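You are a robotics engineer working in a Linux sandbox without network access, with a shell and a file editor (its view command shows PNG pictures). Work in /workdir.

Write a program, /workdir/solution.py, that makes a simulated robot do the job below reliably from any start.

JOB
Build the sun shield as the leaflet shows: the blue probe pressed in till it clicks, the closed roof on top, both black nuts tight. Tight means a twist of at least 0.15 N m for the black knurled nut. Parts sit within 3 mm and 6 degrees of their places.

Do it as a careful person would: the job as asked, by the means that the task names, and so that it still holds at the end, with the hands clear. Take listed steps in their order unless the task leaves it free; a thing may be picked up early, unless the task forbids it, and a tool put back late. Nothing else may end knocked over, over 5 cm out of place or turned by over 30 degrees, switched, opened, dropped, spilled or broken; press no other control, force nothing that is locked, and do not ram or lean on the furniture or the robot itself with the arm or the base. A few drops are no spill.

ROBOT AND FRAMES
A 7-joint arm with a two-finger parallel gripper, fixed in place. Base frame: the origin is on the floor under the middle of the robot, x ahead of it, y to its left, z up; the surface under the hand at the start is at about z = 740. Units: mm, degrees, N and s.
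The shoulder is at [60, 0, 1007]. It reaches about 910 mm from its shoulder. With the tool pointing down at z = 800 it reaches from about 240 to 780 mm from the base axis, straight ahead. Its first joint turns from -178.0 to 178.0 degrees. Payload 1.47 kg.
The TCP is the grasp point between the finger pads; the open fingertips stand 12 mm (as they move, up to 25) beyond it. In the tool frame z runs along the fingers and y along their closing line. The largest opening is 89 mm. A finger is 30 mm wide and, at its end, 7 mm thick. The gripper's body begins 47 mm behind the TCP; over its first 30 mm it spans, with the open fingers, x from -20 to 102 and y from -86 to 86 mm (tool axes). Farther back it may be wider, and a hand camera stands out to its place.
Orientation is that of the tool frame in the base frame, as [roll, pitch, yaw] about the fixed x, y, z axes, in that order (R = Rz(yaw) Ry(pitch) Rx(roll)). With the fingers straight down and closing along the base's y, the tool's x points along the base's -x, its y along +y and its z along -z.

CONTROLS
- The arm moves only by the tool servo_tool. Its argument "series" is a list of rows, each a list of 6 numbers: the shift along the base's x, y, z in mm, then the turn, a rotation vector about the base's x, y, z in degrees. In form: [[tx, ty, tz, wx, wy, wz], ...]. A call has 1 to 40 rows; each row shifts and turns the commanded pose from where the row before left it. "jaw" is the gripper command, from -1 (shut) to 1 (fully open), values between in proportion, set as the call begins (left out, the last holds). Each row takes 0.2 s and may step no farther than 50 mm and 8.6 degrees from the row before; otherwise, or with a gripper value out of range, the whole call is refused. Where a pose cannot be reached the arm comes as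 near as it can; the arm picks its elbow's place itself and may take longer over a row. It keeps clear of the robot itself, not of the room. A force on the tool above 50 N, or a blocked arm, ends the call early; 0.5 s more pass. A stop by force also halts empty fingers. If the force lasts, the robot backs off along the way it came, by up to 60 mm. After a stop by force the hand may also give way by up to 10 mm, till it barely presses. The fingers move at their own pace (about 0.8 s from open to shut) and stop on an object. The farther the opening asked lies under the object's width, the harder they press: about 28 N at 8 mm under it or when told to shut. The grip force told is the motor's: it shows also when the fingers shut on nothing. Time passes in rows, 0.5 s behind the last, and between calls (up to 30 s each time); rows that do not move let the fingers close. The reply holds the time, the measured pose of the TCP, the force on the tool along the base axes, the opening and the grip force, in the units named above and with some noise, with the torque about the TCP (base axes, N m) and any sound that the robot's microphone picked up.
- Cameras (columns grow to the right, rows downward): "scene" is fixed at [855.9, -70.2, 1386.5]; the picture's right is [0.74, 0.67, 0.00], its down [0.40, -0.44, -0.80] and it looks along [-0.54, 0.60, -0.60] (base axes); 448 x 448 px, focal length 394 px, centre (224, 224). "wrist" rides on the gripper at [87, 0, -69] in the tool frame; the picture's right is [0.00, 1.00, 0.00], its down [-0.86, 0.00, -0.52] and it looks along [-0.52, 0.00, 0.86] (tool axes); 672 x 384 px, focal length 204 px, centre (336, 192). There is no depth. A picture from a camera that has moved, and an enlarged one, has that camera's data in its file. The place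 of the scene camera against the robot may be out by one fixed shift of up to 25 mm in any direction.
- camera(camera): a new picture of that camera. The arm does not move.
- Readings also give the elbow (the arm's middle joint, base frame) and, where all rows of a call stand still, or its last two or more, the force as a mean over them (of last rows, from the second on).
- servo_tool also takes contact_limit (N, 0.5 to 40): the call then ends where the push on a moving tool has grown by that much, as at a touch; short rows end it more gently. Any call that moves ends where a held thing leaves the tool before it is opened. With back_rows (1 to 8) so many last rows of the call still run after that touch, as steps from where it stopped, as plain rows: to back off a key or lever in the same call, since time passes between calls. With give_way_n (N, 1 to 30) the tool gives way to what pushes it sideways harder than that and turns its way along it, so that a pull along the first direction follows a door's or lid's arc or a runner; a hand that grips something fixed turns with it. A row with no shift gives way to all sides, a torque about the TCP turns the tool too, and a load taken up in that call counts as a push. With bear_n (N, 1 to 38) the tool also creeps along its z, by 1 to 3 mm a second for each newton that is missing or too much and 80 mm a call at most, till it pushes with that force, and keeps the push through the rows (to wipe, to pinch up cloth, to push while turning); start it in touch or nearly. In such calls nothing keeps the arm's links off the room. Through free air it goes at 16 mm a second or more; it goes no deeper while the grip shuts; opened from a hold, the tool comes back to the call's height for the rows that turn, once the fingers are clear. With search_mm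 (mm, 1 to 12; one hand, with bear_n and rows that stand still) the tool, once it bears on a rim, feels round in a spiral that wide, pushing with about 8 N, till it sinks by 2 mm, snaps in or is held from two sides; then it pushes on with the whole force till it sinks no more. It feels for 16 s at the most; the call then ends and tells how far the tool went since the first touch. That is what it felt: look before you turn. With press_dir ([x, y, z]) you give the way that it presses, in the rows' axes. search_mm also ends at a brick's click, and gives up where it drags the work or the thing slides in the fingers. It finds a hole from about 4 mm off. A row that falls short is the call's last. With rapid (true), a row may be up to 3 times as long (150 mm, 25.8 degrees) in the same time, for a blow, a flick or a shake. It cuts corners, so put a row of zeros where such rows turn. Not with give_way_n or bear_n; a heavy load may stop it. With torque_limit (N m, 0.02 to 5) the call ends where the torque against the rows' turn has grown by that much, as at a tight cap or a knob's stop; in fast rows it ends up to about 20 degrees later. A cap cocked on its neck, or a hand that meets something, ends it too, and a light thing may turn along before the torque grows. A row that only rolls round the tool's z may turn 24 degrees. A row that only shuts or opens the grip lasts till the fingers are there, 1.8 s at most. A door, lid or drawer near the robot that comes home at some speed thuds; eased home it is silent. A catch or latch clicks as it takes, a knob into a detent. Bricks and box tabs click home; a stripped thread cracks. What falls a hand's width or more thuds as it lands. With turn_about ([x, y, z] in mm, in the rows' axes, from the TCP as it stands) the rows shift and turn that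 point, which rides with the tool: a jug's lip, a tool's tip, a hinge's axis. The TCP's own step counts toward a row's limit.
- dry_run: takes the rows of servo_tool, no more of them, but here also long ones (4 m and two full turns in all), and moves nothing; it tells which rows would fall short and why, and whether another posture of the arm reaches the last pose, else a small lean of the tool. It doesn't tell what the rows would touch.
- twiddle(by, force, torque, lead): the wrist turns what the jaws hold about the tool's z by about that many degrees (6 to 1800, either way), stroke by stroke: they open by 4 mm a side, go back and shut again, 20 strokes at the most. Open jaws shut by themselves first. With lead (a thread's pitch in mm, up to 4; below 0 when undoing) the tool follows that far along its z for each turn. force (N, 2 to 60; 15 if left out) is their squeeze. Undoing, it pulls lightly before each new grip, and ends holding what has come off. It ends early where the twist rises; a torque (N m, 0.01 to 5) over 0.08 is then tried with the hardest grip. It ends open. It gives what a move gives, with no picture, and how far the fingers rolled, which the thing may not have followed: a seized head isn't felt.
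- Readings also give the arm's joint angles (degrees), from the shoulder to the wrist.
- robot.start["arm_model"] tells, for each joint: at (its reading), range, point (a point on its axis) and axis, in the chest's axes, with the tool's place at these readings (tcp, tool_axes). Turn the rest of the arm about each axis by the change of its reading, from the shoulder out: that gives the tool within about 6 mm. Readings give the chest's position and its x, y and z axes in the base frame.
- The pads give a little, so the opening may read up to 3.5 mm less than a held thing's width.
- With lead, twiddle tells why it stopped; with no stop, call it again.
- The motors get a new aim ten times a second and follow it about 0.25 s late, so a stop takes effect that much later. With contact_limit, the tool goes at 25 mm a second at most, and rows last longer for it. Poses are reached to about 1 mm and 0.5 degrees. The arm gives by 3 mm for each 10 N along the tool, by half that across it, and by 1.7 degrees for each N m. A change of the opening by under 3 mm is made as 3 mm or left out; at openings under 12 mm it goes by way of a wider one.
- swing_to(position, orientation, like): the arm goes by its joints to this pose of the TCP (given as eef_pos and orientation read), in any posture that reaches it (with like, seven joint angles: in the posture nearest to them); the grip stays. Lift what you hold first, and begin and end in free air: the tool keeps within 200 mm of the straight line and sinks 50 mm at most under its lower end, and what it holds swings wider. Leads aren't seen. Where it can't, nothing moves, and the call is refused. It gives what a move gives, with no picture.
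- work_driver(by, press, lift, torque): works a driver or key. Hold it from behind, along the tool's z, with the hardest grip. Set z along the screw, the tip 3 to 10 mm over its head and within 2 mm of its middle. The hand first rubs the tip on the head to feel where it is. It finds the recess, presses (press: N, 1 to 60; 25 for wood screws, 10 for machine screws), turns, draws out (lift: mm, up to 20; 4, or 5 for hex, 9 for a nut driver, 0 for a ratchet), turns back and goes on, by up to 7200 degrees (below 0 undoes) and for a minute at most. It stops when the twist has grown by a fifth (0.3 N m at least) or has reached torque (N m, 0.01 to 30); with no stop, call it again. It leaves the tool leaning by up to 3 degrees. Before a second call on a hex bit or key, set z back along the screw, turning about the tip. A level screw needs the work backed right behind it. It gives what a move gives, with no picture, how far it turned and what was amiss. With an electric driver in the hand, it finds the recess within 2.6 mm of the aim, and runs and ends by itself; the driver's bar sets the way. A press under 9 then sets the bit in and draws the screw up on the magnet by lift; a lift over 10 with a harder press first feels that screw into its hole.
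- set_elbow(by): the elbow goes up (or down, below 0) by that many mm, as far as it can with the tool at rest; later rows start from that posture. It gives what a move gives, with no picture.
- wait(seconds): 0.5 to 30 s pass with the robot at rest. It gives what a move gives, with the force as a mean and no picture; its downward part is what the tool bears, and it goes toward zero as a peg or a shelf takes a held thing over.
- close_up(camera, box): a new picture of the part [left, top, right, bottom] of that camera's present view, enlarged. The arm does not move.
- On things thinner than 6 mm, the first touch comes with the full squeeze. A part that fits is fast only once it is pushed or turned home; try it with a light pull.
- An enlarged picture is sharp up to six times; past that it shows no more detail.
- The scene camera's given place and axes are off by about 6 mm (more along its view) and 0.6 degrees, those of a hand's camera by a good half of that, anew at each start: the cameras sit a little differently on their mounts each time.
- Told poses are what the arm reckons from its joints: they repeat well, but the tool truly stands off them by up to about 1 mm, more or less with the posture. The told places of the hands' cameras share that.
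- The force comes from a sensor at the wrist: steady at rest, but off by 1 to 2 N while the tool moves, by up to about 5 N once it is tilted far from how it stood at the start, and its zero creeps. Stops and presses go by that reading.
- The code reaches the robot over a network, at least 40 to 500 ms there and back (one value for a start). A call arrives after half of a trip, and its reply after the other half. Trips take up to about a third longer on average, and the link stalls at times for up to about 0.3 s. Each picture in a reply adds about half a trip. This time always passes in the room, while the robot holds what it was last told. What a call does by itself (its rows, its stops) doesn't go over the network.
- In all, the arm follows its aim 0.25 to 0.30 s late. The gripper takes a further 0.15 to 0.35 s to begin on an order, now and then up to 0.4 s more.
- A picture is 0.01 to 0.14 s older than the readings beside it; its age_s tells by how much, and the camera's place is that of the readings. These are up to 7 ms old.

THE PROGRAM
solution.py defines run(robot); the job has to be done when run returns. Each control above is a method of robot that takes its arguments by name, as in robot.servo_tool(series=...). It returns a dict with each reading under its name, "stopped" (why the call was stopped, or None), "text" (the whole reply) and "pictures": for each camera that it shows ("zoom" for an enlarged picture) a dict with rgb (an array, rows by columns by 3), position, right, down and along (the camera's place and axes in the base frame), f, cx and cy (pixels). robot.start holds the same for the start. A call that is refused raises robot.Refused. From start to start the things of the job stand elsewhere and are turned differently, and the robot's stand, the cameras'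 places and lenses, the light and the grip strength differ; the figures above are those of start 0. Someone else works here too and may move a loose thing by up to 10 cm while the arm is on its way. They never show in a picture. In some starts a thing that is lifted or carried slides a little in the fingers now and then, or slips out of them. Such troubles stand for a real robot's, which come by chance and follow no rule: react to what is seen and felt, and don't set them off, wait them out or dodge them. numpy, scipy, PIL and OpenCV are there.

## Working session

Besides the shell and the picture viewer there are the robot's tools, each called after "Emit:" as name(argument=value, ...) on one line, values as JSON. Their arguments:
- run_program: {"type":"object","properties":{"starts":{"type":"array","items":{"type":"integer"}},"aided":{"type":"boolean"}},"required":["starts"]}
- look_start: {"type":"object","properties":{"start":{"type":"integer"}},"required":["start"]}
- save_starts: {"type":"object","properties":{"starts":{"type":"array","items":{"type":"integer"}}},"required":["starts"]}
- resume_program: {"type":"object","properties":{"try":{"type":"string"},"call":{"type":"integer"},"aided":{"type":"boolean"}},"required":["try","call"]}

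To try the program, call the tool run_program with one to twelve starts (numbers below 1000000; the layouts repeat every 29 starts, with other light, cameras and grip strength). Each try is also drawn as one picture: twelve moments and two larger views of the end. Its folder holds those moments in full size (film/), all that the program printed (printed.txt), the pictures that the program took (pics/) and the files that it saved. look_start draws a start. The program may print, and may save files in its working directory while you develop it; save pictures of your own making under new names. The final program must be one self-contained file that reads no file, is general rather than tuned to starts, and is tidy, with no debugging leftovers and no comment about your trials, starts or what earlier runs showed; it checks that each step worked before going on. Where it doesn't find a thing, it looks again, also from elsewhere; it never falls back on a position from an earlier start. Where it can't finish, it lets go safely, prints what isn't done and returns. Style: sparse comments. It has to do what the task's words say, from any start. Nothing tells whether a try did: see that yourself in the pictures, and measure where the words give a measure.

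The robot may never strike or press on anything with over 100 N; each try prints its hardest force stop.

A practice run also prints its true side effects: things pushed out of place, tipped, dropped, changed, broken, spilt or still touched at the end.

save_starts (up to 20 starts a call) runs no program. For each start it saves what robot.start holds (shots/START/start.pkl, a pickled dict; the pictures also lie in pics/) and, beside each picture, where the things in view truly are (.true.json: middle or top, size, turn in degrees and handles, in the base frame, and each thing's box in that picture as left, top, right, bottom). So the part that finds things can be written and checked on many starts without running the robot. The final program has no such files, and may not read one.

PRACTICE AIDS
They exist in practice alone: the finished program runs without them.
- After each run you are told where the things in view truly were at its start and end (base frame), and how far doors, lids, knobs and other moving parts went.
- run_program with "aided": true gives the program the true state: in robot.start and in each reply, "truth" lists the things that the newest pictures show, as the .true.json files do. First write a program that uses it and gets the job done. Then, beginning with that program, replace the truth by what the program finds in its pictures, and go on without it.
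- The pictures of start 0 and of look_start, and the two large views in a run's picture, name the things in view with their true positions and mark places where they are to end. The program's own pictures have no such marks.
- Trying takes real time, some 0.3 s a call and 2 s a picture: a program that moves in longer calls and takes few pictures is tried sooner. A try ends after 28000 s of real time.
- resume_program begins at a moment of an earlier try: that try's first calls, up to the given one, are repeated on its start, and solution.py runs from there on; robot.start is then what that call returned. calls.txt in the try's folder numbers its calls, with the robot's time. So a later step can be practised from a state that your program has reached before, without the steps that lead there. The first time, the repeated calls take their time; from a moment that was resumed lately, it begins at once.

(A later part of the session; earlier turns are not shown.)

Emit:
run_program(starts=[2001,2002,2003,2004,2005,2006,2007,2008,2009,2010,2011,2012])

```text
start 2001: the program ran to its end; ended at 896 s after 454 calls; force stops 0; side effects: none; picture: runs/063_start2001/film.png
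truly, at the start (base frame, mm): white louvre ring middle [195.0, 510.0, 749.0], turned 85.0 degrees; white louvre ring middle [402.0, 599.0, 749.0], turned 79.0 degrees; white louvre ring middle [517.0, 552.0, 749.0], turned -158.0 degrees; white shield roof middle [622.0, 389.0, 749.0], turned -67.0 degrees; blue air probe middle [417.0, 307.0, 747.0], turned 98.0 degrees; black knurled nut middle [255.0, 412.0, 747.0], turned -58.0 degrees; black knurled nut middle [504.0, 341.0, 747.0], turned 129.0 degrees; shield stand middle [454.0, 423.0, 805.0], turned -45.0 degrees; wooden probe holder middle [468.0, 260.0, 747.0], turned -45.0 degrees; scrap tray middle [364.0, 753.0, 754.0], turned -45.0 degrees
truly, at the end (base frame, mm): white louvre ring middle [455.0, 423.0, 831.0], turned 134.0 degrees; white louvre ring middle [454.0, 423.0, 813.0], turned 134.0 degrees; white louvre ring middle [455.0, 423.0, 795.0], turned -46.0 degrees; white shield roof middle [454.0, 423.0, 849.0], turned -46.0 degrees; black knurled nut middle [433.0, 444.0, 865.0], turned -119.0 degrees; black knurled nut middle [475.0, 401.0, 865.0], turned 49.0 degrees; shield stand middle [454.0, 422.0, 805.0], turned -46.0 degrees; wooden probe holder middle [468.0, 260.0, 747.0], turned -45.0 degrees; shield leaflet middle [707.0, 684.0, 873.0], turned -42.0 degrees; scrap tray middle [364.0, 753.0, 754.0], turned -45.0 degrees
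The sun shield is built.

start 2002: the program ran to its end; ended at 1020 s after 453 calls; force stops 0; side effects: none; picture: runs/063_start2002/film.png
truly, at the start (base frame, mm): white louvre ring middle [211.0, 359.0, 749.0], turned -71.0 degrees; white louvre ring middle [292.0, 587.0, 749.0], turned -5.0 degrees; white louvre ring middle [453.0, 534.0, 749.0], turned -106.0 degrees; white shield roof middle [480.0, 380.0, 749.0], turned -175.0 degrees; blue air probe middle [386.0, 338.0, 747.0], turned 167.0 degrees; black knurled nut middle [380.0, 238.0, 747.0], turned 150.0 degrees; black knurled nut middle [440.0, 295.0, 747.0], turned -71.0 degrees; shield stand middle [313.0, 423.0, 805.0], turned -45.0 degrees; wooden probe holder middle [327.0, 260.0, 747.0], turned -45.0 degrees
truly, at the end (base frame, mm): white louvre ring middle [312.0, 423.0, 795.0], turned -45.0 degrees; white louvre ring middle [312.0, 423.0, 813.0], turned 135.0 degrees; white louvre ring middle [312.0, 423.0, 831.0], turned -45.0 degrees; white shield roof middle [312.0, 423.0, 849.0], turned -45.0 degrees; black knurled nut middle [291.0, 444.0, 865.0], turned 118.0 degrees; black knurled nut middle [334.0, 402.0, 865.0], turned -117.0 degrees; shield stand middle [312.0, 423.0, 805.0], turned -45.0 degrees; wooden probe holder middle [327.0, 260.0, 747.0], turned -45.0 degrees; shield leaflet middle [570.0, 688.0, 873.0], turned -48.0 degrees; scrap tray middle [223.0, 753.0, 754.0], turned -45.0 degrees
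The sun shield is built.

start 2003: the program ran to its end; ended at 1105 s after 538 calls; force stops 0; side effects: none; picture: runs/063_start2003/film.png
truly, at the start (base frame, mm): white louvre ring middle [140.0, 420.0, 749.0], turned 149.0 degrees; white louvre ring middle [180.0, 601.0, 749.0], turned 70.0 degrees; white louvre ring middle [450.0, 487.0, 749.0], turned 133.0 degrees; white shield roof middle [214.0, 306.0, 749.0], turned 105.0 degrees; blue air probe middle [458.0, 304.0, 747.0], turned 105.0 degrees; black knurled nut middle [224.0, 503.0, 747.0], turned -131.0 degrees; black knurled nut middle [397.0, 223.0, 747.0], turned -155.0 degrees; shield stand middle [313.0, 423.0, 805.0], turned -45.0 degrees; wooden probe holder middle [327.0, 260.0, 747.0], turned -45.0 degrees
truly, at the end (base frame, mm): white louvre ring middle [312.0, 425.0, 813.0], turned 136.0 degrees; white louvre ring middle [312.0, 425.0, 831.0], turned 136.0 degrees; white louvre ring middle [312.0, 424.0, 795.0], turned 136.0 degrees; white shield roof middle [312.0, 425.0, 849.0], turned 136.0 degrees; black knurled nut middle [334.0, 403.0, 865.0], turned 108.0 degrees; black knurled nut middle [290.0, 445.0, 865.0], turned 161.0 degrees; shield stand middle [312.0, 424.0, 805.0], turned -44.0 degrees; wooden probe holder middle [327.0, 260.0, 747.0], turned -45.0 degrees; shield leaflet middle [550.0, 691.0, 873.0], turned -46.0 degrees; scrap tray middle [223.0, 753.0, 754.0], turned -45.0 degrees
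Trouble with the probe: it slipped out of the fingers.
Trouble with the first ring: it slipped out of the fingers.
The sun shield is built.

start 2004: the program ran to its end; ended at 1059 s after 464 calls; force stops 0; side effects: none; picture: runs/063_start2004/film.png
truly, at the start (base frame, mm): white louvre ring middle [265.0, 482.0, 749.0], turned -65.0 degrees; white louvre ring middle [357.0, 550.0, 749.0], turned -41.0 degrees; white louvre ring middle [453.0, 593.0, 749.0], turned 117.0 degrees; white shield roof middle [634.0, 423.0, 749.0], turned -164.0 degrees; blue air probe middle [428.0, 283.0, 747.0], turned 40.0 degrees; black knurled nut middle [387.0, 356.0, 747.0], turned -77.0 degrees; black knurled nut middle [586.0, 538.0, 747.0], turned 85.0 degrees; shield stand middle [454.0, 423.0, 805.0], turned -45.0 degrees; wooden probe holder middle [468.0, 260.0, 747.0], turned -45.0 degrees
truly, at the end (base frame, mm): white louvre ring middle [453.0, 423.0, 831.0], turned -46.0 degrees; white louvre ring middle [453.0, 423.0, 795.0], turned -46.0 degrees; white louvre ring middle [453.0, 423.0, 813.0], turned 134.0 degrees; white shield roof middle [453.0, 423.0, 849.0], turned -46.0 degrees; black knurled nut middle [474.0, 401.0, 865.0], turned 74.0 degrees; black knurled nut middle [433.0, 444.0, 865.0], turned 0.0 degrees; shield stand middle [454.0, 422.0, 805.0], turned -46.0 degrees; wooden probe holder middle [468.0, 260.0, 747.0], turned -45.0 degrees; shield leaflet middle [696.0, 683.0, 873.0], turned -51.0 degrees; scrap tray middle [364.0, 753.0, 754.0], turned -45.0 degrees
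The sun shield is built.

start 2005: the program ran to its end; ended at 1383 s after 704 calls; force stops 0; side effects: none; picture: runs/063_start2005/film.png
truly, at the start (base frame, mm): white louvre ring middle [154.0, 549.0, 749.0], turned 116.0 degrees; white louvre ring middle [282.0, 622.0, 749.0], turned 169.0 degrees; white louvre ring middle [312.0, 385.0, 749.0], turned -136.0 degrees; white shield roof middle [502.0, 590.0, 749.0], turned -134.0 degrees; blue air probe middle [238.0, 509.0, 747.0], turned -120.0 degrees; black knurled nut middle [349.0, 305.0, 747.0], turned 117.0 degrees; black knurled nut middle [475.0, 422.0, 747.0], turned 11.0 degrees
truly, at the end (base frame, mm): white louvre ring middle [382.0, 495.0, 831.0], turned 133.0 degrees; white louvre ring middle [382.0, 495.0, 813.0], turned -47.0 degrees; white louvre ring middle [382.0, 495.0, 795.0], turned -47.0 degrees; white shield roof middle [382.0, 495.0, 849.0], turned -47.0 degrees; black knurled nut middle [361.0, 516.0, 865.0], turned 84.0 degrees; black knurled nut middle [403.0, 472.0, 865.0], turned 125.0 degrees; shield stand middle [382.0, 494.0, 805.0], turned -46.0 degrees; wooden probe holder middle [397.0, 331.0, 747.0], turned -45.0 degrees; scrap tray middle [293.0, 824.0, 754.0], turned -45.0 degrees; shield leaflet middle [645.0, 769.0, 873.0], turned -43.0 degrees
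Trouble with the first nut: it slipped out of the fingers.
Trouble with the first nut: it slipped out of the fingers.
Trouble with the first nut: the nut has moved.
The sun shield is built.

start 2006: the program ran to its end; ended at 951 s after 435 calls; force stops 0; side effects: none; picture: runs/063_start2006/film.png
truly, at the start (base frame, mm): white louvre ring middle [207.0, 510.0, 749.0], turned -42.0 degrees; white louvre ring middle [315.0, 550.0, 749.0], turned 57.0 degrees; white louvre ring middle [307.0, 330.0, 749.0], turned -44.0 degrees; white shield roof middle [479.0, 520.0, 749.0], turned 38.0 degrees; blue air probe middle [547.0, 332.0, 747.0], turned -21.0 degrees; black knurled nut middle [269.0, 433.0, 747.0], turned -58.0 degrees; black knurled nut middle [524.0, 290.0, 747.0], turned 140.0 degrees; wooden probe holder middle [433.0, 225.0, 747.0], turned -45.0 degrees; shield stand middle [419.0, 387.0, 805.0], turned -45.0 degrees
truly, at the end (base frame, mm): white louvre ring middle [418.0, 387.0, 831.0], turned -44.0 degrees; white louvre ring middle [418.0, 388.0, 813.0], turned 136.0 degrees; white louvre ring middle [419.0, 387.0, 795.0], turned -44.0 degrees; white shield roof middle [419.0, 387.0, 849.0], turned 136.0 degrees; black knurled nut middle [397.0, 409.0, 865.0], turned 179.0 degrees; black knurled nut middle [440.0, 367.0, 865.0], turned 113.0 degrees; shield stand middle [418.0, 388.0, 805.0], turned -44.0 degrees; wooden probe holder middle [433.0, 225.0, 747.0], turned -45.0 degrees; shield leaflet middle [665.0, 651.0, 873.0], turned -49.0 degrees; scrap tray middle [329.0, 718.0, 754.0], turned -45.0 degrees
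The sun shield is built.

start 2007: the program ran to its end; ended at 1002 s after 444 calls; force stops 0; side effects: none; picture: runs/063_start2007/film.png
truly, at the start (base frame, mm): white louvre ring middle [395.0, 248.0, 749.0], turned 111.0 degrees; white louvre ring middle [578.0, 457.0, 749.0], turned 139.0 degrees; white louvre ring middle [380.0, 446.0, 749.0], turned -94.0 degrees; white shield roof middle [691.0, 314.0, 749.0], turned 10.0 degrees; blue air probe middle [509.0, 73.0, 747.0], turned -1.0 degrees; black knurled nut middle [342.0, 356.0, 747.0], turned -28.0 degrees; black knurled nut middle [556.0, 222.0, 747.0], turned -61.0 degrees; shield stand middle [489.0, 317.0, 805.0], turned -45.0 degrees; wooden probe holder middle [503.0, 154.0, 747.0], turned -45.0 degrees
truly, at the end (base frame, mm): white louvre ring middle [488.0, 317.0, 795.0], turned -45.0 degrees; white louvre ring middle [488.0, 317.0, 813.0], turned 135.0 degrees; white louvre ring middle [489.0, 316.0, 831.0], turned 135.0 degrees; white shield roof middle [489.0, 317.0, 849.0], turned -45.0 degrees; black knurled nut middle [468.0, 338.0, 865.0], turned -87.0 degrees; black knurled nut middle [510.0, 296.0, 865.0], turned -104.0 degrees; shield stand middle [489.0, 317.0, 805.0], turned -45.0 degrees; wooden probe holder middle [503.0, 154.0, 747.0], turned -45.0 degrees; shield leaflet middle [736.0, 573.0, 873.0], turned -44.0 degrees; scrap tray middle [400.0, 647.0, 754.0], turned -45.0 degrees
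Trouble with the first nut: the nut has moved.
The sun shield is built.

start 2008: the program ran to its end; ended at 1130 s after 479 calls; force stops 0; side effects: none; picture: runs/063_start2008/film.png
truly, at the start (base frame, mm): white louvre ring middle [489.0, 508.0, 749.0], turned 155.0 degrees; white louvre ring middle [192.0, 425.0, 749.0], turned 26.0 degrees; white louvre ring middle [274.0, 515.0, 749.0], turned -50.0 degrees; white shield roof middle [501.0, 363.0, 749.0], turned -40.0 degrees; blue air probe middle [608.0, 403.0, 747.0], turned 8.0 degrees; black knurled nut middle [347.0, 620.0, 747.0], turned 53.0 degrees; black knurled nut middle [524.0, 430.0, 747.0], turned 40.0 degrees; wooden probe holder middle [397.0, 260.0, 747.0], turned -45.0 degrees; shield stand middle [383.0, 423.0, 805.0], turned -45.0 degrees
truly, at the end (base frame, mm): white louvre ring middle [383.0, 424.0, 795.0], turned -43.0 degrees; white louvre ring middle [383.0, 424.0, 831.0], turned 137.0 degrees; white louvre ring middle [383.0, 424.0, 813.0], turned -43.0 degrees; white shield roof middle [383.0, 424.0, 849.0], turned 137.0 degrees; black knurled nut middle [361.0, 444.0, 865.0], turned -8.0 degrees; black knurled nut middle [405.0, 403.0, 865.0], turned 11.0 degrees; shield stand middle [383.0, 423.0, 805.0], turned -43.0 degrees; wooden probe holder middle [397.0, 260.0, 747.0], turned -45.0 degrees; scrap tray middle [293.0, 753.0, 754.0], turned -45.0 degrees; shield leaflet middle [648.0, 701.0, 873.0], turned -42.0 degrees
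Trouble with the probe: the probe has moved.
The sun shield is built.

start 2009: the program ran to its end; ended at 1099 s after 476 calls; force stops 0; side effects: none; picture: runs/063_start2009/film.png
truly, at the start (base frame, mm): white louvre ring middle [283.0, 480.0, 749.0], turned -78.0 degrees; white louvre ring middle [584.0, 545.0, 749.0], turned 169.0 degrees; white louvre ring middle [331.0, 658.0, 749.0], turned 89.0 degrees; white shield roof middle [541.0, 407.0, 749.0], turned 157.0 degrees; blue air probe middle [644.0, 403.0, 747.0], turned -71.0 degrees; black knurled nut middle [552.0, 633.0, 747.0], turned -87.0 degrees; black knurled nut middle [561.0, 302.0, 747.0], turned 7.0 degrees; wooden probe holder middle [468.0, 331.0, 747.0], turned -45.0 degrees
truly, at the end (base frame, mm): white louvre ring middle [454.0, 493.0, 795.0], turned -45.0 degrees; white louvre ring middle [454.0, 493.0, 831.0], turned -44.0 degrees; white louvre ring middle [453.0, 493.0, 813.0], turned 136.0 degrees; white shield roof middle [454.0, 493.0, 849.0], turned -44.0 degrees; black knurled nut middle [475.0, 472.0, 865.0], turned -143.0 degrees; black knurled nut middle [432.0, 514.0, 865.0], turned -55.0 degrees; shield stand middle [454.0, 493.0, 805.0], turned -44.0 degrees; wooden probe holder middle [468.0, 331.0, 747.0], turned -45.0 degrees; shield leaflet middle [688.0, 747.0, 873.0], turned -41.0 degrees; scrap tray middle [364.0, 824.0, 754.0], turned -45.0 degrees
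The sun shield is built.

start 2010: the program ran to its end; ended at 929 s after 458 calls; force stops 0; side effects: none; picture: runs/063_start2010/film.png
truly, at the start (base frame, mm): white louvre ring middle [193.0, 586.0, 749.0], turned 62.0 degrees; white louvre ring middle [348.0, 640.0, 749.0], turned 42.0 degrees; white louvre ring middle [529.0, 475.0, 749.0], turned 29.0 degrees; white shield roof middle [308.0, 373.0, 749.0], turned 84.0 degrees; blue air probe middle [463.0, 573.0, 747.0], turned 3.0 degrees; black knurled nut middle [444.0, 306.0, 747.0], turned -36.0 degrees; black knurled nut middle [489.0, 393.0, 747.0], turned -43.0 degrees; shield stand middle [383.0, 494.0, 805.0], turned -45.0 degrees; wooden probe holder middle [397.0, 331.0, 747.0], turned -45.0 degrees
truly, at the end (base frame, mm): white louvre ring middle [383.0, 494.0, 831.0], turned 134.0 degrees; white louvre ring middle [383.0, 494.0, 813.0], turned 134.0 degrees; white louvre ring middle [383.0, 493.0, 795.0], turned 134.0 degrees; white shield roof middle [382.0, 494.0, 849.0], turned 134.0 degrees; black knurled nut middle [362.0, 515.0, 865.0], turned -84.0 degrees; black knurled nut middle [404.0, 472.0, 865.0], turned -90.0 degrees; shield stand middle [383.0, 494.0, 805.0], turned -46.0 degrees; wooden probe holder middle [400.0, 329.0, 747.0], turned -45.0 degrees; shield leaflet middle [634.0, 755.0, 873.0], turned -44.0 degrees; scrap tray middle [293.0, 824.0, 754.0], turned -45.0 degrees
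The sun shield is built.

start 2011: the program ran to its end; ended at 1022 s after 449 calls; force stops 0; side effects: none; picture: runs/063_start2011/film.png
truly, at the start (base frame, mm): white louvre ring middle [203.0, 457.0, 749.0], turned 141.0 degrees; white louvre ring middle [244.0, 309.0, 749.0], turned 92.0 degrees; white louvre ring middle [340.0, 551.0, 749.0], turned -131.0 degrees; white shield roof middle [449.0, 480.0, 749.0], turned 126.0 degrees; blue air probe middle [447.0, 260.0, 747.0], turned 140.0 degrees; black knurled nut middle [509.0, 318.0, 747.0], turned -101.0 degrees; black knurled nut middle [460.0, 338.0, 747.0], turned 143.0 degrees; wooden probe holder middle [362.0, 225.0, 747.0], turned -45.0 degrees; shield stand middle [348.0, 387.0, 805.0], turned -45.0 degrees
truly, at the end (base frame, mm): white louvre ring middle [347.0, 388.0, 813.0], turned 135.0 degrees; white louvre ring middle [347.0, 389.0, 795.0], turned 135.0 degrees; white louvre ring middle [347.0, 389.0, 831.0], turned -45.0 degrees; white shield roof middle [347.0, 389.0, 849.0], turned 135.0 degrees; black knurled nut middle [326.0, 409.0, 865.0], turned -132.0 degrees; black knurled nut middle [368.0, 367.0, 865.0], turned 104.0 degrees; shield stand middle [347.0, 388.0, 805.0], turned -45.0 degrees; wooden probe holder middle [362.0, 225.0, 747.0], turned -45.0 degrees; scrap tray middle [258.0, 718.0, 754.0], turned -45.0 degrees; shield leaflet middle [616.0, 665.0, 873.0], turned -45.0 degrees
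The sun shield is built.

start 2012: the program ran to its end; ended at 1050 s after 453 calls; force stops 0; side effects: none; picture: runs/063_start2012/film.png
truly, at the start (base frame, mm): white louvre ring middle [290.0, 303.0, 749.0], turned 135.0 degrees; white louvre ring middle [268.0, 583.0, 749.0], turned 54.0 degrees; white louvre ring middle [208.0, 409.0, 749.0], turned 16.0 degrees; white shield roof middle [568.0, 335.0, 749.0], turned -11.0 degrees; blue air probe middle [351.0, 324.0, 747.0], turned 147.0 degrees; black knurled nut middle [489.0, 170.0, 747.0], turned 172.0 degrees; black knurled nut middle [310.0, 461.0, 747.0], turned -66.0 degrees; wooden probe holder middle [433.0, 225.0, 747.0], turned -45.0 degrees; shield stand middle [419.0, 387.0, 805.0], turned -45.0 degrees
truly, at the end (base frame, mm): white louvre ring middle [419.0, 388.0, 795.0], turned 135.0 degrees; white louvre ring middle [418.0, 388.0, 831.0], turned 135.0 degrees; white louvre ring middle [418.0, 389.0, 813.0], turned 135.0 degrees; white shield roof middle [418.0, 388.0, 849.0], turned 135.0 degrees; black knurled nut middle [397.0, 409.0, 865.0], turned 124.0 degrees; black knurled nut middle [440.0, 367.0, 865.0], turned -131.0 degrees; shield stand middle [419.0, 388.0, 805.0], turned -45.0 degrees; wooden probe holder middle [433.0, 225.0, 747.0], turned -45.0 degrees; scrap tray middle [329.0, 718.0, 754.0], turned -45.0 degrees; shield leaflet middle [685.0, 667.0, 873.0], turned -43.0 degrees
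The sun shield is built.
```

View /workdir/runs/063_start2005/film.png

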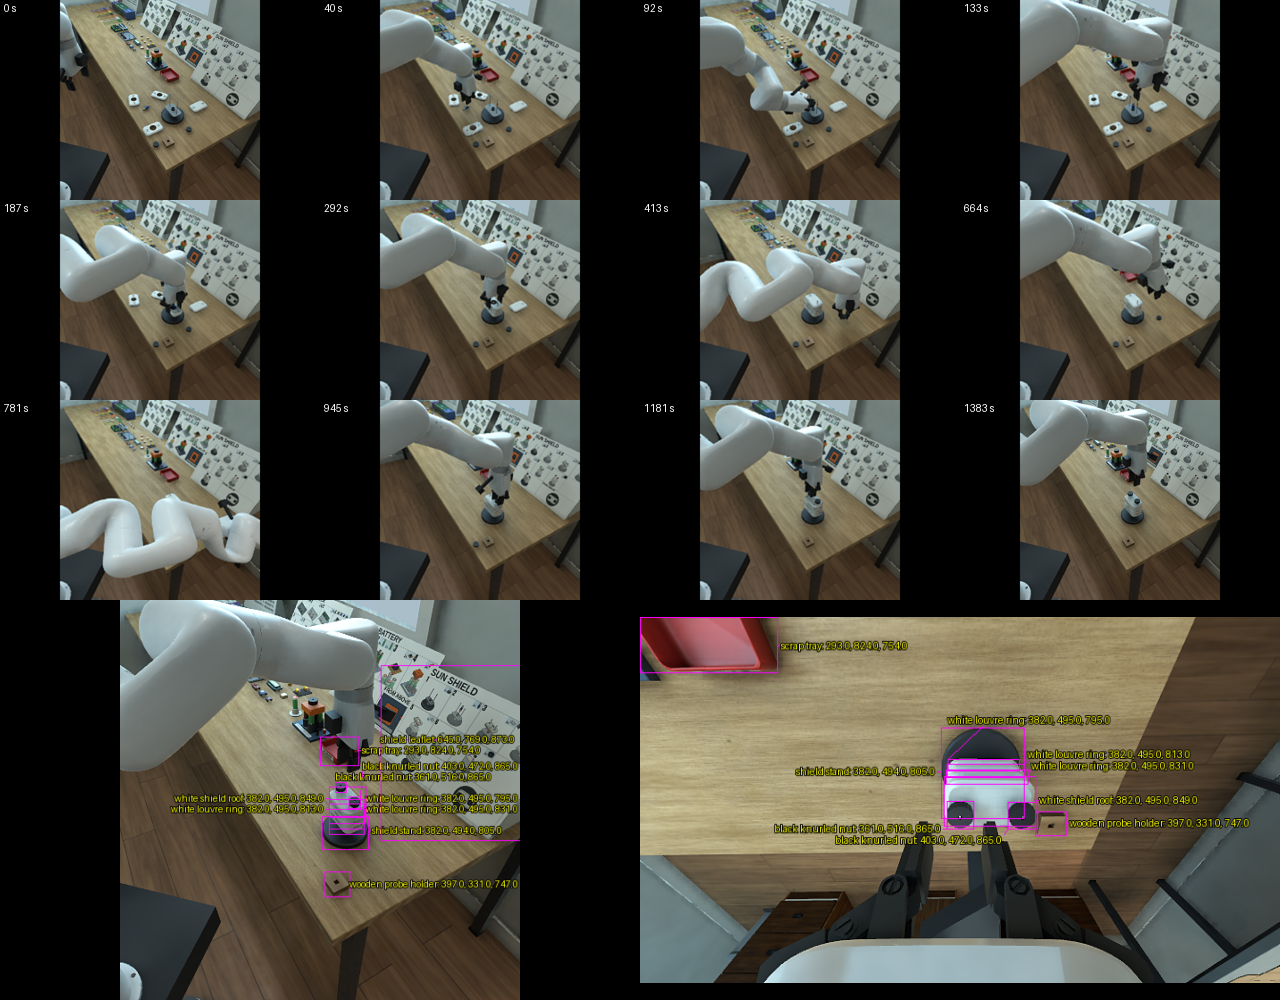

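Emit:
run_program(starts=[2013,2014,2015,2016,2017,2018,2019,2020,2021,2022,2023,2024])

```text
start 2013: the program ran to its end; ended at 965 s after 459 calls; force stops 0; side effects: none; picture: runs/064_start2013/film.png
truly, at the start (base frame, mm): white louvre ring middle [178.0, 391.0, 749.0], turned 147.0 degrees; white louvre ring middle [215.0, 501.0, 749.0], turned 42.0 degrees; white louvre ring middle [341.0, 570.0, 749.0], turned 160.0 degrees; white shield roof middle [269.0, 287.0, 749.0], turned 32.0 degrees; blue air probe middle [514.0, 249.0, 747.0], turned -44.0 degrees; black knurled nut middle [433.0, 296.0, 747.0], turned 142.0 degrees; black knurled nut middle [530.0, 383.0, 747.0], turned -6.0 degrees; wooden probe holder middle [362.0, 225.0, 747.0], turned -45.0 degrees; shield stand middle [348.0, 387.0, 805.0], turned -45.0 degrees
truly, at the end (base frame, mm): white louvre ring middle [346.0, 389.0, 795.0], turned 134.0 degrees; white louvre ring middle [346.0, 389.0, 813.0], turned 134.0 degrees; white louvre ring middle [346.0, 389.0, 831.0], turned -46.0 degrees; white shield roof middle [346.0, 389.0, 849.0], turned -46.0 degrees; black knurled nut middle [367.0, 367.0, 865.0], turned 90.0 degrees; black knurled nut middle [325.0, 410.0, 865.0], turned -52.0 degrees; shield stand middle [346.0, 389.0, 805.0], turned -46.0 degrees; wooden probe holder middle [362.0, 225.0, 747.0], turned -45.0 degrees; shield leaflet middle [582.0, 624.0, 873.0], turned -45.0 degrees; scrap tray middle [258.0, 718.0, 754.0], turned -45.0 degrees
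Trouble with the probe: the probe has moved.
The sun shield is built.

start 2014: the program ran to its end; ended at 982 s after 463 calls; force stops 0; side effects: none; picture: runs/064_start2014/film.png
truly, at the start (base frame, mm): white louvre ring middle [198.0, 519.0, 749.0], turned -17.0 degrees; white louvre ring middle [361.0, 564.0, 749.0], turned -61.0 degrees; white louvre ring middle [484.0, 570.0, 749.0], turned -38.0 degrees; white shield roof middle [620.0, 384.0, 749.0], turned -56.0 degrees; blue air probe middle [512.0, 231.0, 747.0], turned 26.0 degrees; black knurled nut middle [227.0, 430.0, 747.0], turned -139.0 degrees; black knurled nut middle [322.0, 371.0, 747.0], turned -78.0 degrees; wooden probe holder middle [468.0, 260.0, 747.0], turned -45.0 degrees; shield stand middle [454.0, 423.0, 805.0], turned -45.0 degrees
truly, at the end (base frame, mm): white louvre ring middle [454.0, 423.0, 831.0], turned 135.0 degrees; white louvre ring middle [454.0, 423.0, 813.0], turned -45.0 degrees; white louvre ring middle [453.0, 422.0, 795.0], turned -45.0 degrees; white shield roof middle [454.0, 423.0, 849.0], turned -45.0 degrees; black knurled nut middle [432.0, 444.0, 865.0], turned 131.0 degrees; black knurled nut middle [475.0, 402.0, 865.0], turned -135.0 degrees; shield stand middle [453.0, 423.0, 805.0], turned -45.0 degrees; wooden probe holder middle [468.0, 260.0, 747.0], turned -45.0 degrees; shield leaflet middle [687.0, 680.0, 873.0], turned -45.0 degrees; scrap tray middle [364.0, 753.0, 754.0], turned -45.0 degrees
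Trouble with the third ring: the ring has moved.
The sun shield is built.

start 2015: the program ran to its end; ended at 1123 s after 497 calls; force stops 0; side effects: none; picture: runs/064_start2015/film.png
truly, at the start (base frame, mm): white louvre ring middle [352.0, 485.0, 749.0], turned -60.0 degrees; white louvre ring middle [705.0, 361.0, 749.0], turned -124.0 degrees; white louvre ring middle [457.0, 548.0, 749.0], turned 92.0 degrees; white shield roof middle [635.0, 534.0, 749.0], turned -62.0 degrees; blue air probe middle [638.0, 407.0, 747.0], turned -121.0 degrees; black knurled nut middle [458.0, 302.0, 747.0], turned -134.0 degrees; black knurled nut middle [624.0, 327.0, 747.0], turned -106.0 degrees; shield stand middle [525.0, 423.0, 805.0], turned -45.0 degrees; wooden probe holder middle [539.0, 260.0, 747.0], turned -45.0 degrees
truly, at the end (base frame, mm): white louvre ring middle [525.0, 423.0, 813.0], turned 134.0 degrees; white louvre ring middle [525.0, 423.0, 831.0], turned 134.0 degrees; white louvre ring middle [525.0, 423.0, 795.0], turned -46.0 degrees; white shield roof middle [525.0, 423.0, 849.0], turned 134.0 degrees; black knurled nut middle [545.0, 401.0, 865.0], turned -146.0 degrees; black knurled nut middle [503.0, 444.0, 865.0], turned -138.0 degrees; shield stand middle [524.0, 423.0, 805.0], turned -46.0 degrees; wooden probe holder middle [539.0, 260.0, 747.0], turned -45.0 degrees; shield leaflet middle [768.0, 693.0, 873.0], turned -45.0 degrees; scrap tray middle [435.0, 753.0, 754.0], turned -45.0 degrees
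The sun shield is built.

start 2016: the program ran to its end; ended at 1133 s after 501 calls; force stops 0; side effects: none; picture: runs/064_start2016/film.png
truly, at the start (base frame, mm): white louvre ring middle [266.0, 502.0, 749.0], turned -48.0 degrees; white louvre ring middle [305.0, 604.0, 749.0], turned -37.0 degrees; white louvre ring middle [498.0, 703.0, 749.0], turned -5.0 degrees; white shield roof middle [378.0, 412.0, 749.0], turned 125.0 degrees; blue air probe middle [526.0, 381.0, 747.0], turned 52.0 degrees; black knurled nut middle [555.0, 345.0, 747.0], turned -115.0 degrees; black knurled nut middle [505.0, 273.0, 747.0], turned 14.0 degrees
truly, at the end (base frame, mm): white louvre ring middle [454.0, 494.0, 813.0], turned -45.0 degrees; white louvre ring middle [454.0, 494.0, 795.0], turned -45.0 degrees; white louvre ring middle [454.0, 494.0, 831.0], turned 135.0 degrees; white shield roof middle [454.0, 494.0, 849.0], turned 135.0 degrees; black knurled nut middle [475.0, 472.0, 865.0], turned -138.0 degrees; black knurled nut middle [432.0, 515.0, 865.0], turned -12.0 degrees; shield stand middle [453.0, 494.0, 805.0], turned -45.0 degrees; wooden probe holder middle [468.0, 331.0, 747.0], turned -45.0 degrees; scrap tray middle [364.0, 824.0, 754.0], turned -45.0 degrees; shield leaflet middle [711.0, 782.0, 873.0], turned -46.0 degrees
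The sun shield is built.

start 2017: the program ran to its end; ended at 1018 s after 440 calls; force stops 0; side effects: none; picture: runs/064_start2017/film.png
truly, at the start (base frame, mm): white louvre ring middle [291.0, 366.0, 749.0], turned -106.0 degrees; white louvre ring middle [559.0, 425.0, 749.0], turned 135.0 degrees; white louvre ring middle [448.0, 476.0, 749.0], turned 119.0 degrees; white shield roof middle [553.0, 258.0, 749.0], turned 157.0 degrees; blue air probe middle [464.0, 202.0, 747.0], turned -18.0 degrees; black knurled nut middle [376.0, 204.0, 747.0], turned -79.0 degrees; black knurled nut middle [317.0, 254.0, 747.0], turned -88.0 degrees; wooden probe holder middle [433.0, 154.0, 747.0], turned -45.0 degrees; shield stand middle [419.0, 317.0, 805.0], turned -45.0 degrees
truly, at the end (base frame, mm): white louvre ring middle [418.0, 318.0, 795.0], turned 134.0 degrees; white louvre ring middle [417.0, 318.0, 831.0], turned 135.0 degrees; white louvre ring middle [418.0, 318.0, 813.0], turned -46.0 degrees; white shield roof middle [418.0, 318.0, 849.0], turned 134.0 degrees; black knurled nut middle [397.0, 339.0, 865.0], turned -104.0 degrees; black knurled nut middle [439.0, 296.0, 865.0], turned -174.0 degrees; shield stand middle [418.0, 317.0, 805.0], turned -46.0 degrees; wooden probe holder middle [433.0, 154.0, 747.0], turned -45.0 degrees; shield leaflet middle [667.0, 587.0, 873.0], turned -45.0 degrees; scrap tray middle [329.0, 647.0, 754.0], turned -45.0 degrees
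The sun shield is built.

start 2018: the program ran to its end; ended at 1116 s after 478 calls; force stops 0; side effects: none; picture: runs/064_start2018/film.png
truly, at the start (base frame, mm): white louvre ring middle [225.0, 367.0, 749.0], turned -133.0 degrees; white louvre ring middle [355.0, 199.0, 749.0], turned 28.0 degrees; white louvre ring middle [217.0, 519.0, 749.0], turned 116.0 degrees; white shield roof middle [597.0, 328.0, 749.0], turned 63.0 degrees; blue air probe middle [319.0, 411.0, 747.0], turned -47.0 degrees; black knurled nut middle [494.0, 417.0, 747.0], turned 108.0 degrees; black knurled nut middle [398.0, 439.0, 747.0], turned 70.0 degrees; shield stand middle [419.0, 317.0, 805.0], turned -45.0 degrees; wooden probe holder middle [433.0, 154.0, 747.0], turned -45.0 degrees; scrap tray middle [329.0, 647.0, 754.0], turned -45.0 degrees
truly, at the end (base frame, mm): white louvre ring middle [419.0, 318.0, 813.0], turned 135.0 degrees; white louvre ring middle [419.0, 317.0, 795.0], turned -45.0 degrees; white louvre ring middle [419.0, 318.0, 831.0], turned -45.0 degrees; white shield roof middle [419.0, 317.0, 849.0], turned -45.0 degrees; black knurled nut middle [397.0, 338.0, 865.0], turned 68.0 degrees; black knurled nut middle [440.0, 296.0, 865.0], turned 49.0 degrees; shield stand middle [418.0, 317.0, 805.0], turned -45.0 degrees; wooden probe holder middle [433.0, 154.0, 747.0], turned -45.0 degrees; shield leaflet middle [649.0, 561.0, 873.0], turned -44.0 degrees; scrap tray middle [329.0, 647.0, 754.0], turned -45.0 degrees
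Trouble with the roof: the roof has moved.
The sun shield is built.

start 2019: the program ran to its end; ended at 982 s after 439 calls; force stops 0; side effects: none; picture: runs/064_start2019/film.png
truly, at the start (base frame, mm): white louvre ring middle [237.0, 337.0, 749.0], turned -62.0 degrees; white louvre ring middle [124.0, 463.0, 749.0], turned -136.0 degrees; white louvre ring middle [258.0, 553.0, 749.0], turned -32.0 degrees; white shield roof middle [460.0, 397.0, 749.0], turned 39.0 degrees; blue air probe middle [397.0, 583.0, 747.0], turned 154.0 degrees; black knurled nut middle [398.0, 245.0, 747.0], turned 163.0 degrees; black knurled nut middle [423.0, 485.0, 747.0], turned -105.0 degrees; black clamp knob middle [106.0, 870.0, 849.0], turned -45.0 degrees; orange battery cover middle [106.0, 870.0, 829.0], turned -45.0 degrees; green cell middle [106.0, 846.0, 790.0], turned -45.0 degrees
truly, at the end (base frame, mm): white louvre ring middle [312.0, 423.0, 795.0], turned -44.0 degrees; white louvre ring middle [312.0, 423.0, 831.0], turned -44.0 degrees; white louvre ring middle [312.0, 423.0, 813.0], turned -44.0 degrees; white shield roof middle [312.0, 424.0, 849.0], turned 135.0 degrees; black knurled nut middle [291.0, 444.0, 865.0], turned 128.0 degrees; black knurled nut middle [333.0, 402.0, 865.0], turned -163.0 degrees; shield stand middle [312.0, 423.0, 805.0], turned -44.0 degrees; wooden probe holder middle [327.0, 260.0, 747.0], turned -45.0 degrees; shield leaflet middle [548.0, 657.0, 873.0], turned -46.0 degrees; scrap tray middle [223.0, 753.0, 754.0], turned -45.0 degrees
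The sun shield is built.

start 2020: the program ran to its end; ended at 1095 s after 453 calls; force stops 0; side effects: none; picture: runs/064_start2020/film.png
truly, at the start (base frame, mm): white louvre ring middle [256.0, 503.0, 749.0], turned -135.0 degrees; white louvre ring middle [566.0, 467.0, 749.0], turned -79.0 degrees; white louvre ring middle [408.0, 613.0, 749.0], turned 18.0 degrees; white shield roof middle [665.0, 386.0, 749.0], turned -128.0 degrees; blue air probe middle [463.0, 127.0, 747.0], turned 48.0 degrees; black knurled nut middle [483.0, 253.0, 747.0], turned 66.0 degrees; black knurled nut middle [311.0, 319.0, 747.0], turned -66.0 degrees
truly, at the end (base frame, mm): white louvre ring middle [419.0, 389.0, 813.0], turned -45.0 degrees; white louvre ring middle [419.0, 389.0, 795.0], turned -45.0 degrees; white louvre ring middle [418.0, 389.0, 831.0], turned 135.0 degrees; white shield roof middle [419.0, 389.0, 849.0], turned -45.0 degrees; black knurled nut middle [397.0, 409.0, 865.0], turned -1.0 degrees; black knurled nut middle [440.0, 367.0, 865.0], turned -136.0 degrees; shield stand middle [419.0, 388.0, 805.0], turned -45.0 degrees; wooden probe holder middle [433.0, 225.0, 747.0], turned -45.0 degrees; shield leaflet middle [653.0, 643.0, 873.0], turned -48.0 degrees; scrap tray middle [329.0, 718.0, 754.0], turned -45.0 degrees
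Trouble with the second nut: it slipped out of the fingers.
The sun shield is built.

start 2021: the program ran to its end; ended at 1087 s after 491 calls; force stops 0; side effects: none; picture: runs/064_start2021/film.png
truly, at the start (base frame, mm): white louvre ring middle [233.0, 464.0, 749.0], turned -21.0 degrees; white louvre ring middle [335.0, 524.0, 749.0], turned 87.0 degrees; white louvre ring middle [497.0, 556.0, 749.0], turned -138.0 degrees; white shield roof middle [660.0, 468.0, 749.0], turned 153.0 degrees; blue air probe middle [344.0, 338.0, 747.0], turned 36.0 degrees; black knurled nut middle [403.0, 275.0, 747.0], turned -68.0 degrees; black knurled nut middle [566.0, 353.0, 747.0], turned -20.0 degrees; shield stand middle [454.0, 423.0, 805.0], turned -45.0 degrees; wooden probe holder middle [468.0, 260.0, 747.0], turned -45.0 degrees
truly, at the end (base frame, mm): white louvre ring middle [454.0, 423.0, 831.0], turned -45.0 degrees; white louvre ring middle [454.0, 423.0, 813.0], turned 135.0 degrees; white louvre ring middle [454.0, 423.0, 795.0], turned -45.0 degrees; white shield roof middle [454.0, 423.0, 849.0], turned 135.0 degrees; black knurled nut middle [433.0, 444.0, 865.0], turned -114.0 degrees; black knurled nut middle [475.0, 401.0, 865.0], turned -42.0 degrees; shield stand middle [454.0, 423.0, 805.0], turned -45.0 degrees; wooden probe holder middle [468.0, 260.0, 747.0], turned -45.0 degrees; shield leaflet middle [709.0, 684.0, 873.0], turned -44.0 degrees; scrap tray middle [364.0, 753.0, 754.0], turned -45.0 degrees
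Trouble with the first ring: the ring has moved.
The sun shield is built.

start 2022: the program ran to its end; ended at 976 s after 460 calls; force stops 0; side effects: none; picture: runs/064_start2022/film.png
truly, at the start (base frame, mm): white louvre ring middle [224.0, 421.0, 749.0], turned 26.0 degrees; white louvre ring middle [315.0, 478.0, 749.0], turned -58.0 degrees; white louvre ring middle [483.0, 556.0, 749.0], turned 70.0 degrees; white shield roof middle [571.0, 477.0, 749.0], turned -96.0 degrees; blue air probe middle [291.0, 352.0, 747.0], turned 74.0 degrees; black knurled nut middle [659.0, 380.0, 747.0], turned -179.0 degrees; black knurled nut middle [581.0, 359.0, 747.0], turned 8.0 degrees; shield stand middle [419.0, 387.0, 805.0], turned -45.0 degrees; wooden probe holder middle [433.0, 225.0, 747.0], turned -45.0 degrees; scrap tray middle [329.0, 718.0, 754.0], turned -45.0 degrees
truly, at the end (base frame, mm): white louvre ring middle [419.0, 389.0, 831.0], turned 135.0 degrees; white louvre ring middle [419.0, 388.0, 795.0], turned -45.0 degrees; white louvre ring middle [419.0, 388.0, 813.0], turned 135.0 degrees; white shield roof middle [419.0, 388.0, 849.0], turned -45.0 degrees; black knurled nut middle [397.0, 409.0, 865.0], turned 140.0 degrees; black knurled nut middle [440.0, 367.0, 865.0], turned -16.0 degrees; shield stand middle [418.0, 388.0, 805.0], turned -45.0 degrees; wooden probe holder middle [433.0, 225.0, 747.0], turned -45.0 degrees; scrap tray middle [329.0, 718.0, 754.0], turned -45.0 degrees; shield leaflet middle [679.0, 667.0, 873.0], turned -44.0 degrees
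Trouble with the roof: it slipped out of the fingers.
The sun shield is built.

start 2023: the program ran to its end; ended at 1100 s after 505 calls; force stops 0; side effects: none; picture: runs/064_start2023/film.png
truly, at the start (base frame, mm): white louvre ring middle [287.0, 527.0, 749.0], turned -23.0 degrees; white louvre ring middle [386.0, 624.0, 749.0], turned 82.0 degrees; white louvre ring middle [602.0, 518.0, 749.0], turned -37.0 degrees; white shield roof middle [634.0, 342.0, 749.0], turned 178.0 degrees; blue air probe middle [408.0, 465.0, 747.0], turned 88.0 degrees; black knurled nut middle [494.0, 308.0, 747.0], turned -98.0 degrees; black knurled nut middle [334.0, 440.0, 747.0], turned 152.0 degrees; wooden probe holder middle [539.0, 260.0, 747.0], turned -45.0 degrees; shield stand middle [525.0, 423.0, 805.0], turned -45.0 degrees
truly, at the end (base frame, mm): white louvre ring middle [525.0, 422.0, 831.0], turned -45.0 degrees; white louvre ring middle [525.0, 422.0, 813.0], turned -45.0 degrees; white louvre ring middle [525.0, 422.0, 795.0], turned 135.0 degrees; white shield roof middle [525.0, 422.0, 849.0], turned 135.0 degrees; black knurled nut middle [546.0, 401.0, 865.0], turned -132.0 degrees; black knurled nut middle [504.0, 444.0, 865.0], turned 93.0 degrees; shield stand middle [525.0, 422.0, 805.0], turned -45.0 degrees; wooden probe holder middle [539.0, 260.0, 747.0], turned -45.0 degrees; shield leaflet middle [769.0, 672.0, 873.0], turned -47.0 degrees; scrap tray middle [435.0, 753.0, 754.0], turned -45.0 degrees
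Trouble with the second ring: the ring has moved.
Trouble with the second ring: it slipped out of the fingers.
The sun shield is built.

start 2024: the program ran to its end; ended at 1138 s after 534 calls; force stops 0; side effects: none; picture: runs/064_start2024/film.png
truly, at the start (base frame, mm): white louvre ring middle [471.0, 294.0, 749.0], turned 45.0 degrees; white louvre ring middle [652.0, 486.0, 749.0], turned 42.0 degrees; white louvre ring middle [489.0, 521.0, 749.0], turned -135.0 degrees; white shield roof middle [738.0, 382.0, 749.0], turned 140.0 degrees; blue air probe middle [633.0, 271.0, 747.0], turned 35.0 degrees; black knurled nut middle [348.0, 442.0, 747.0], turned 135.0 degrees; black knurled nut middle [662.0, 361.0, 747.0], turned 116.0 degrees; shield stand middle [560.0, 387.0, 805.0], turned -45.0 degrees; wooden probe holder middle [574.0, 225.0, 747.0], turned -45.0 degrees
truly, at the end (base frame, mm): white louvre ring middle [561.0, 387.0, 795.0], turned -44.0 degrees; white louvre ring middle [561.0, 387.0, 813.0], turned -44.0 degrees; white louvre ring middle [561.0, 387.0, 831.0], turned 136.0 degrees; white shield roof middle [560.0, 388.0, 849.0], turned 136.0 degrees; black knurled nut middle [538.0, 408.0, 865.0], turned 74.0 degrees; black knurled nut middle [581.0, 366.0, 865.0], turned 8.0 degrees; shield stand middle [560.0, 387.0, 805.0], turned -44.0 degrees; wooden probe holder middle [574.0, 225.0, 747.0], turned -45.0 degrees; shield leaflet middle [799.0, 645.0, 873.0], turned -40.0 degrees; scrap tray middle [470.0, 718.0, 754.0], turned -45.0 degrees
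The sun shield is built.
```

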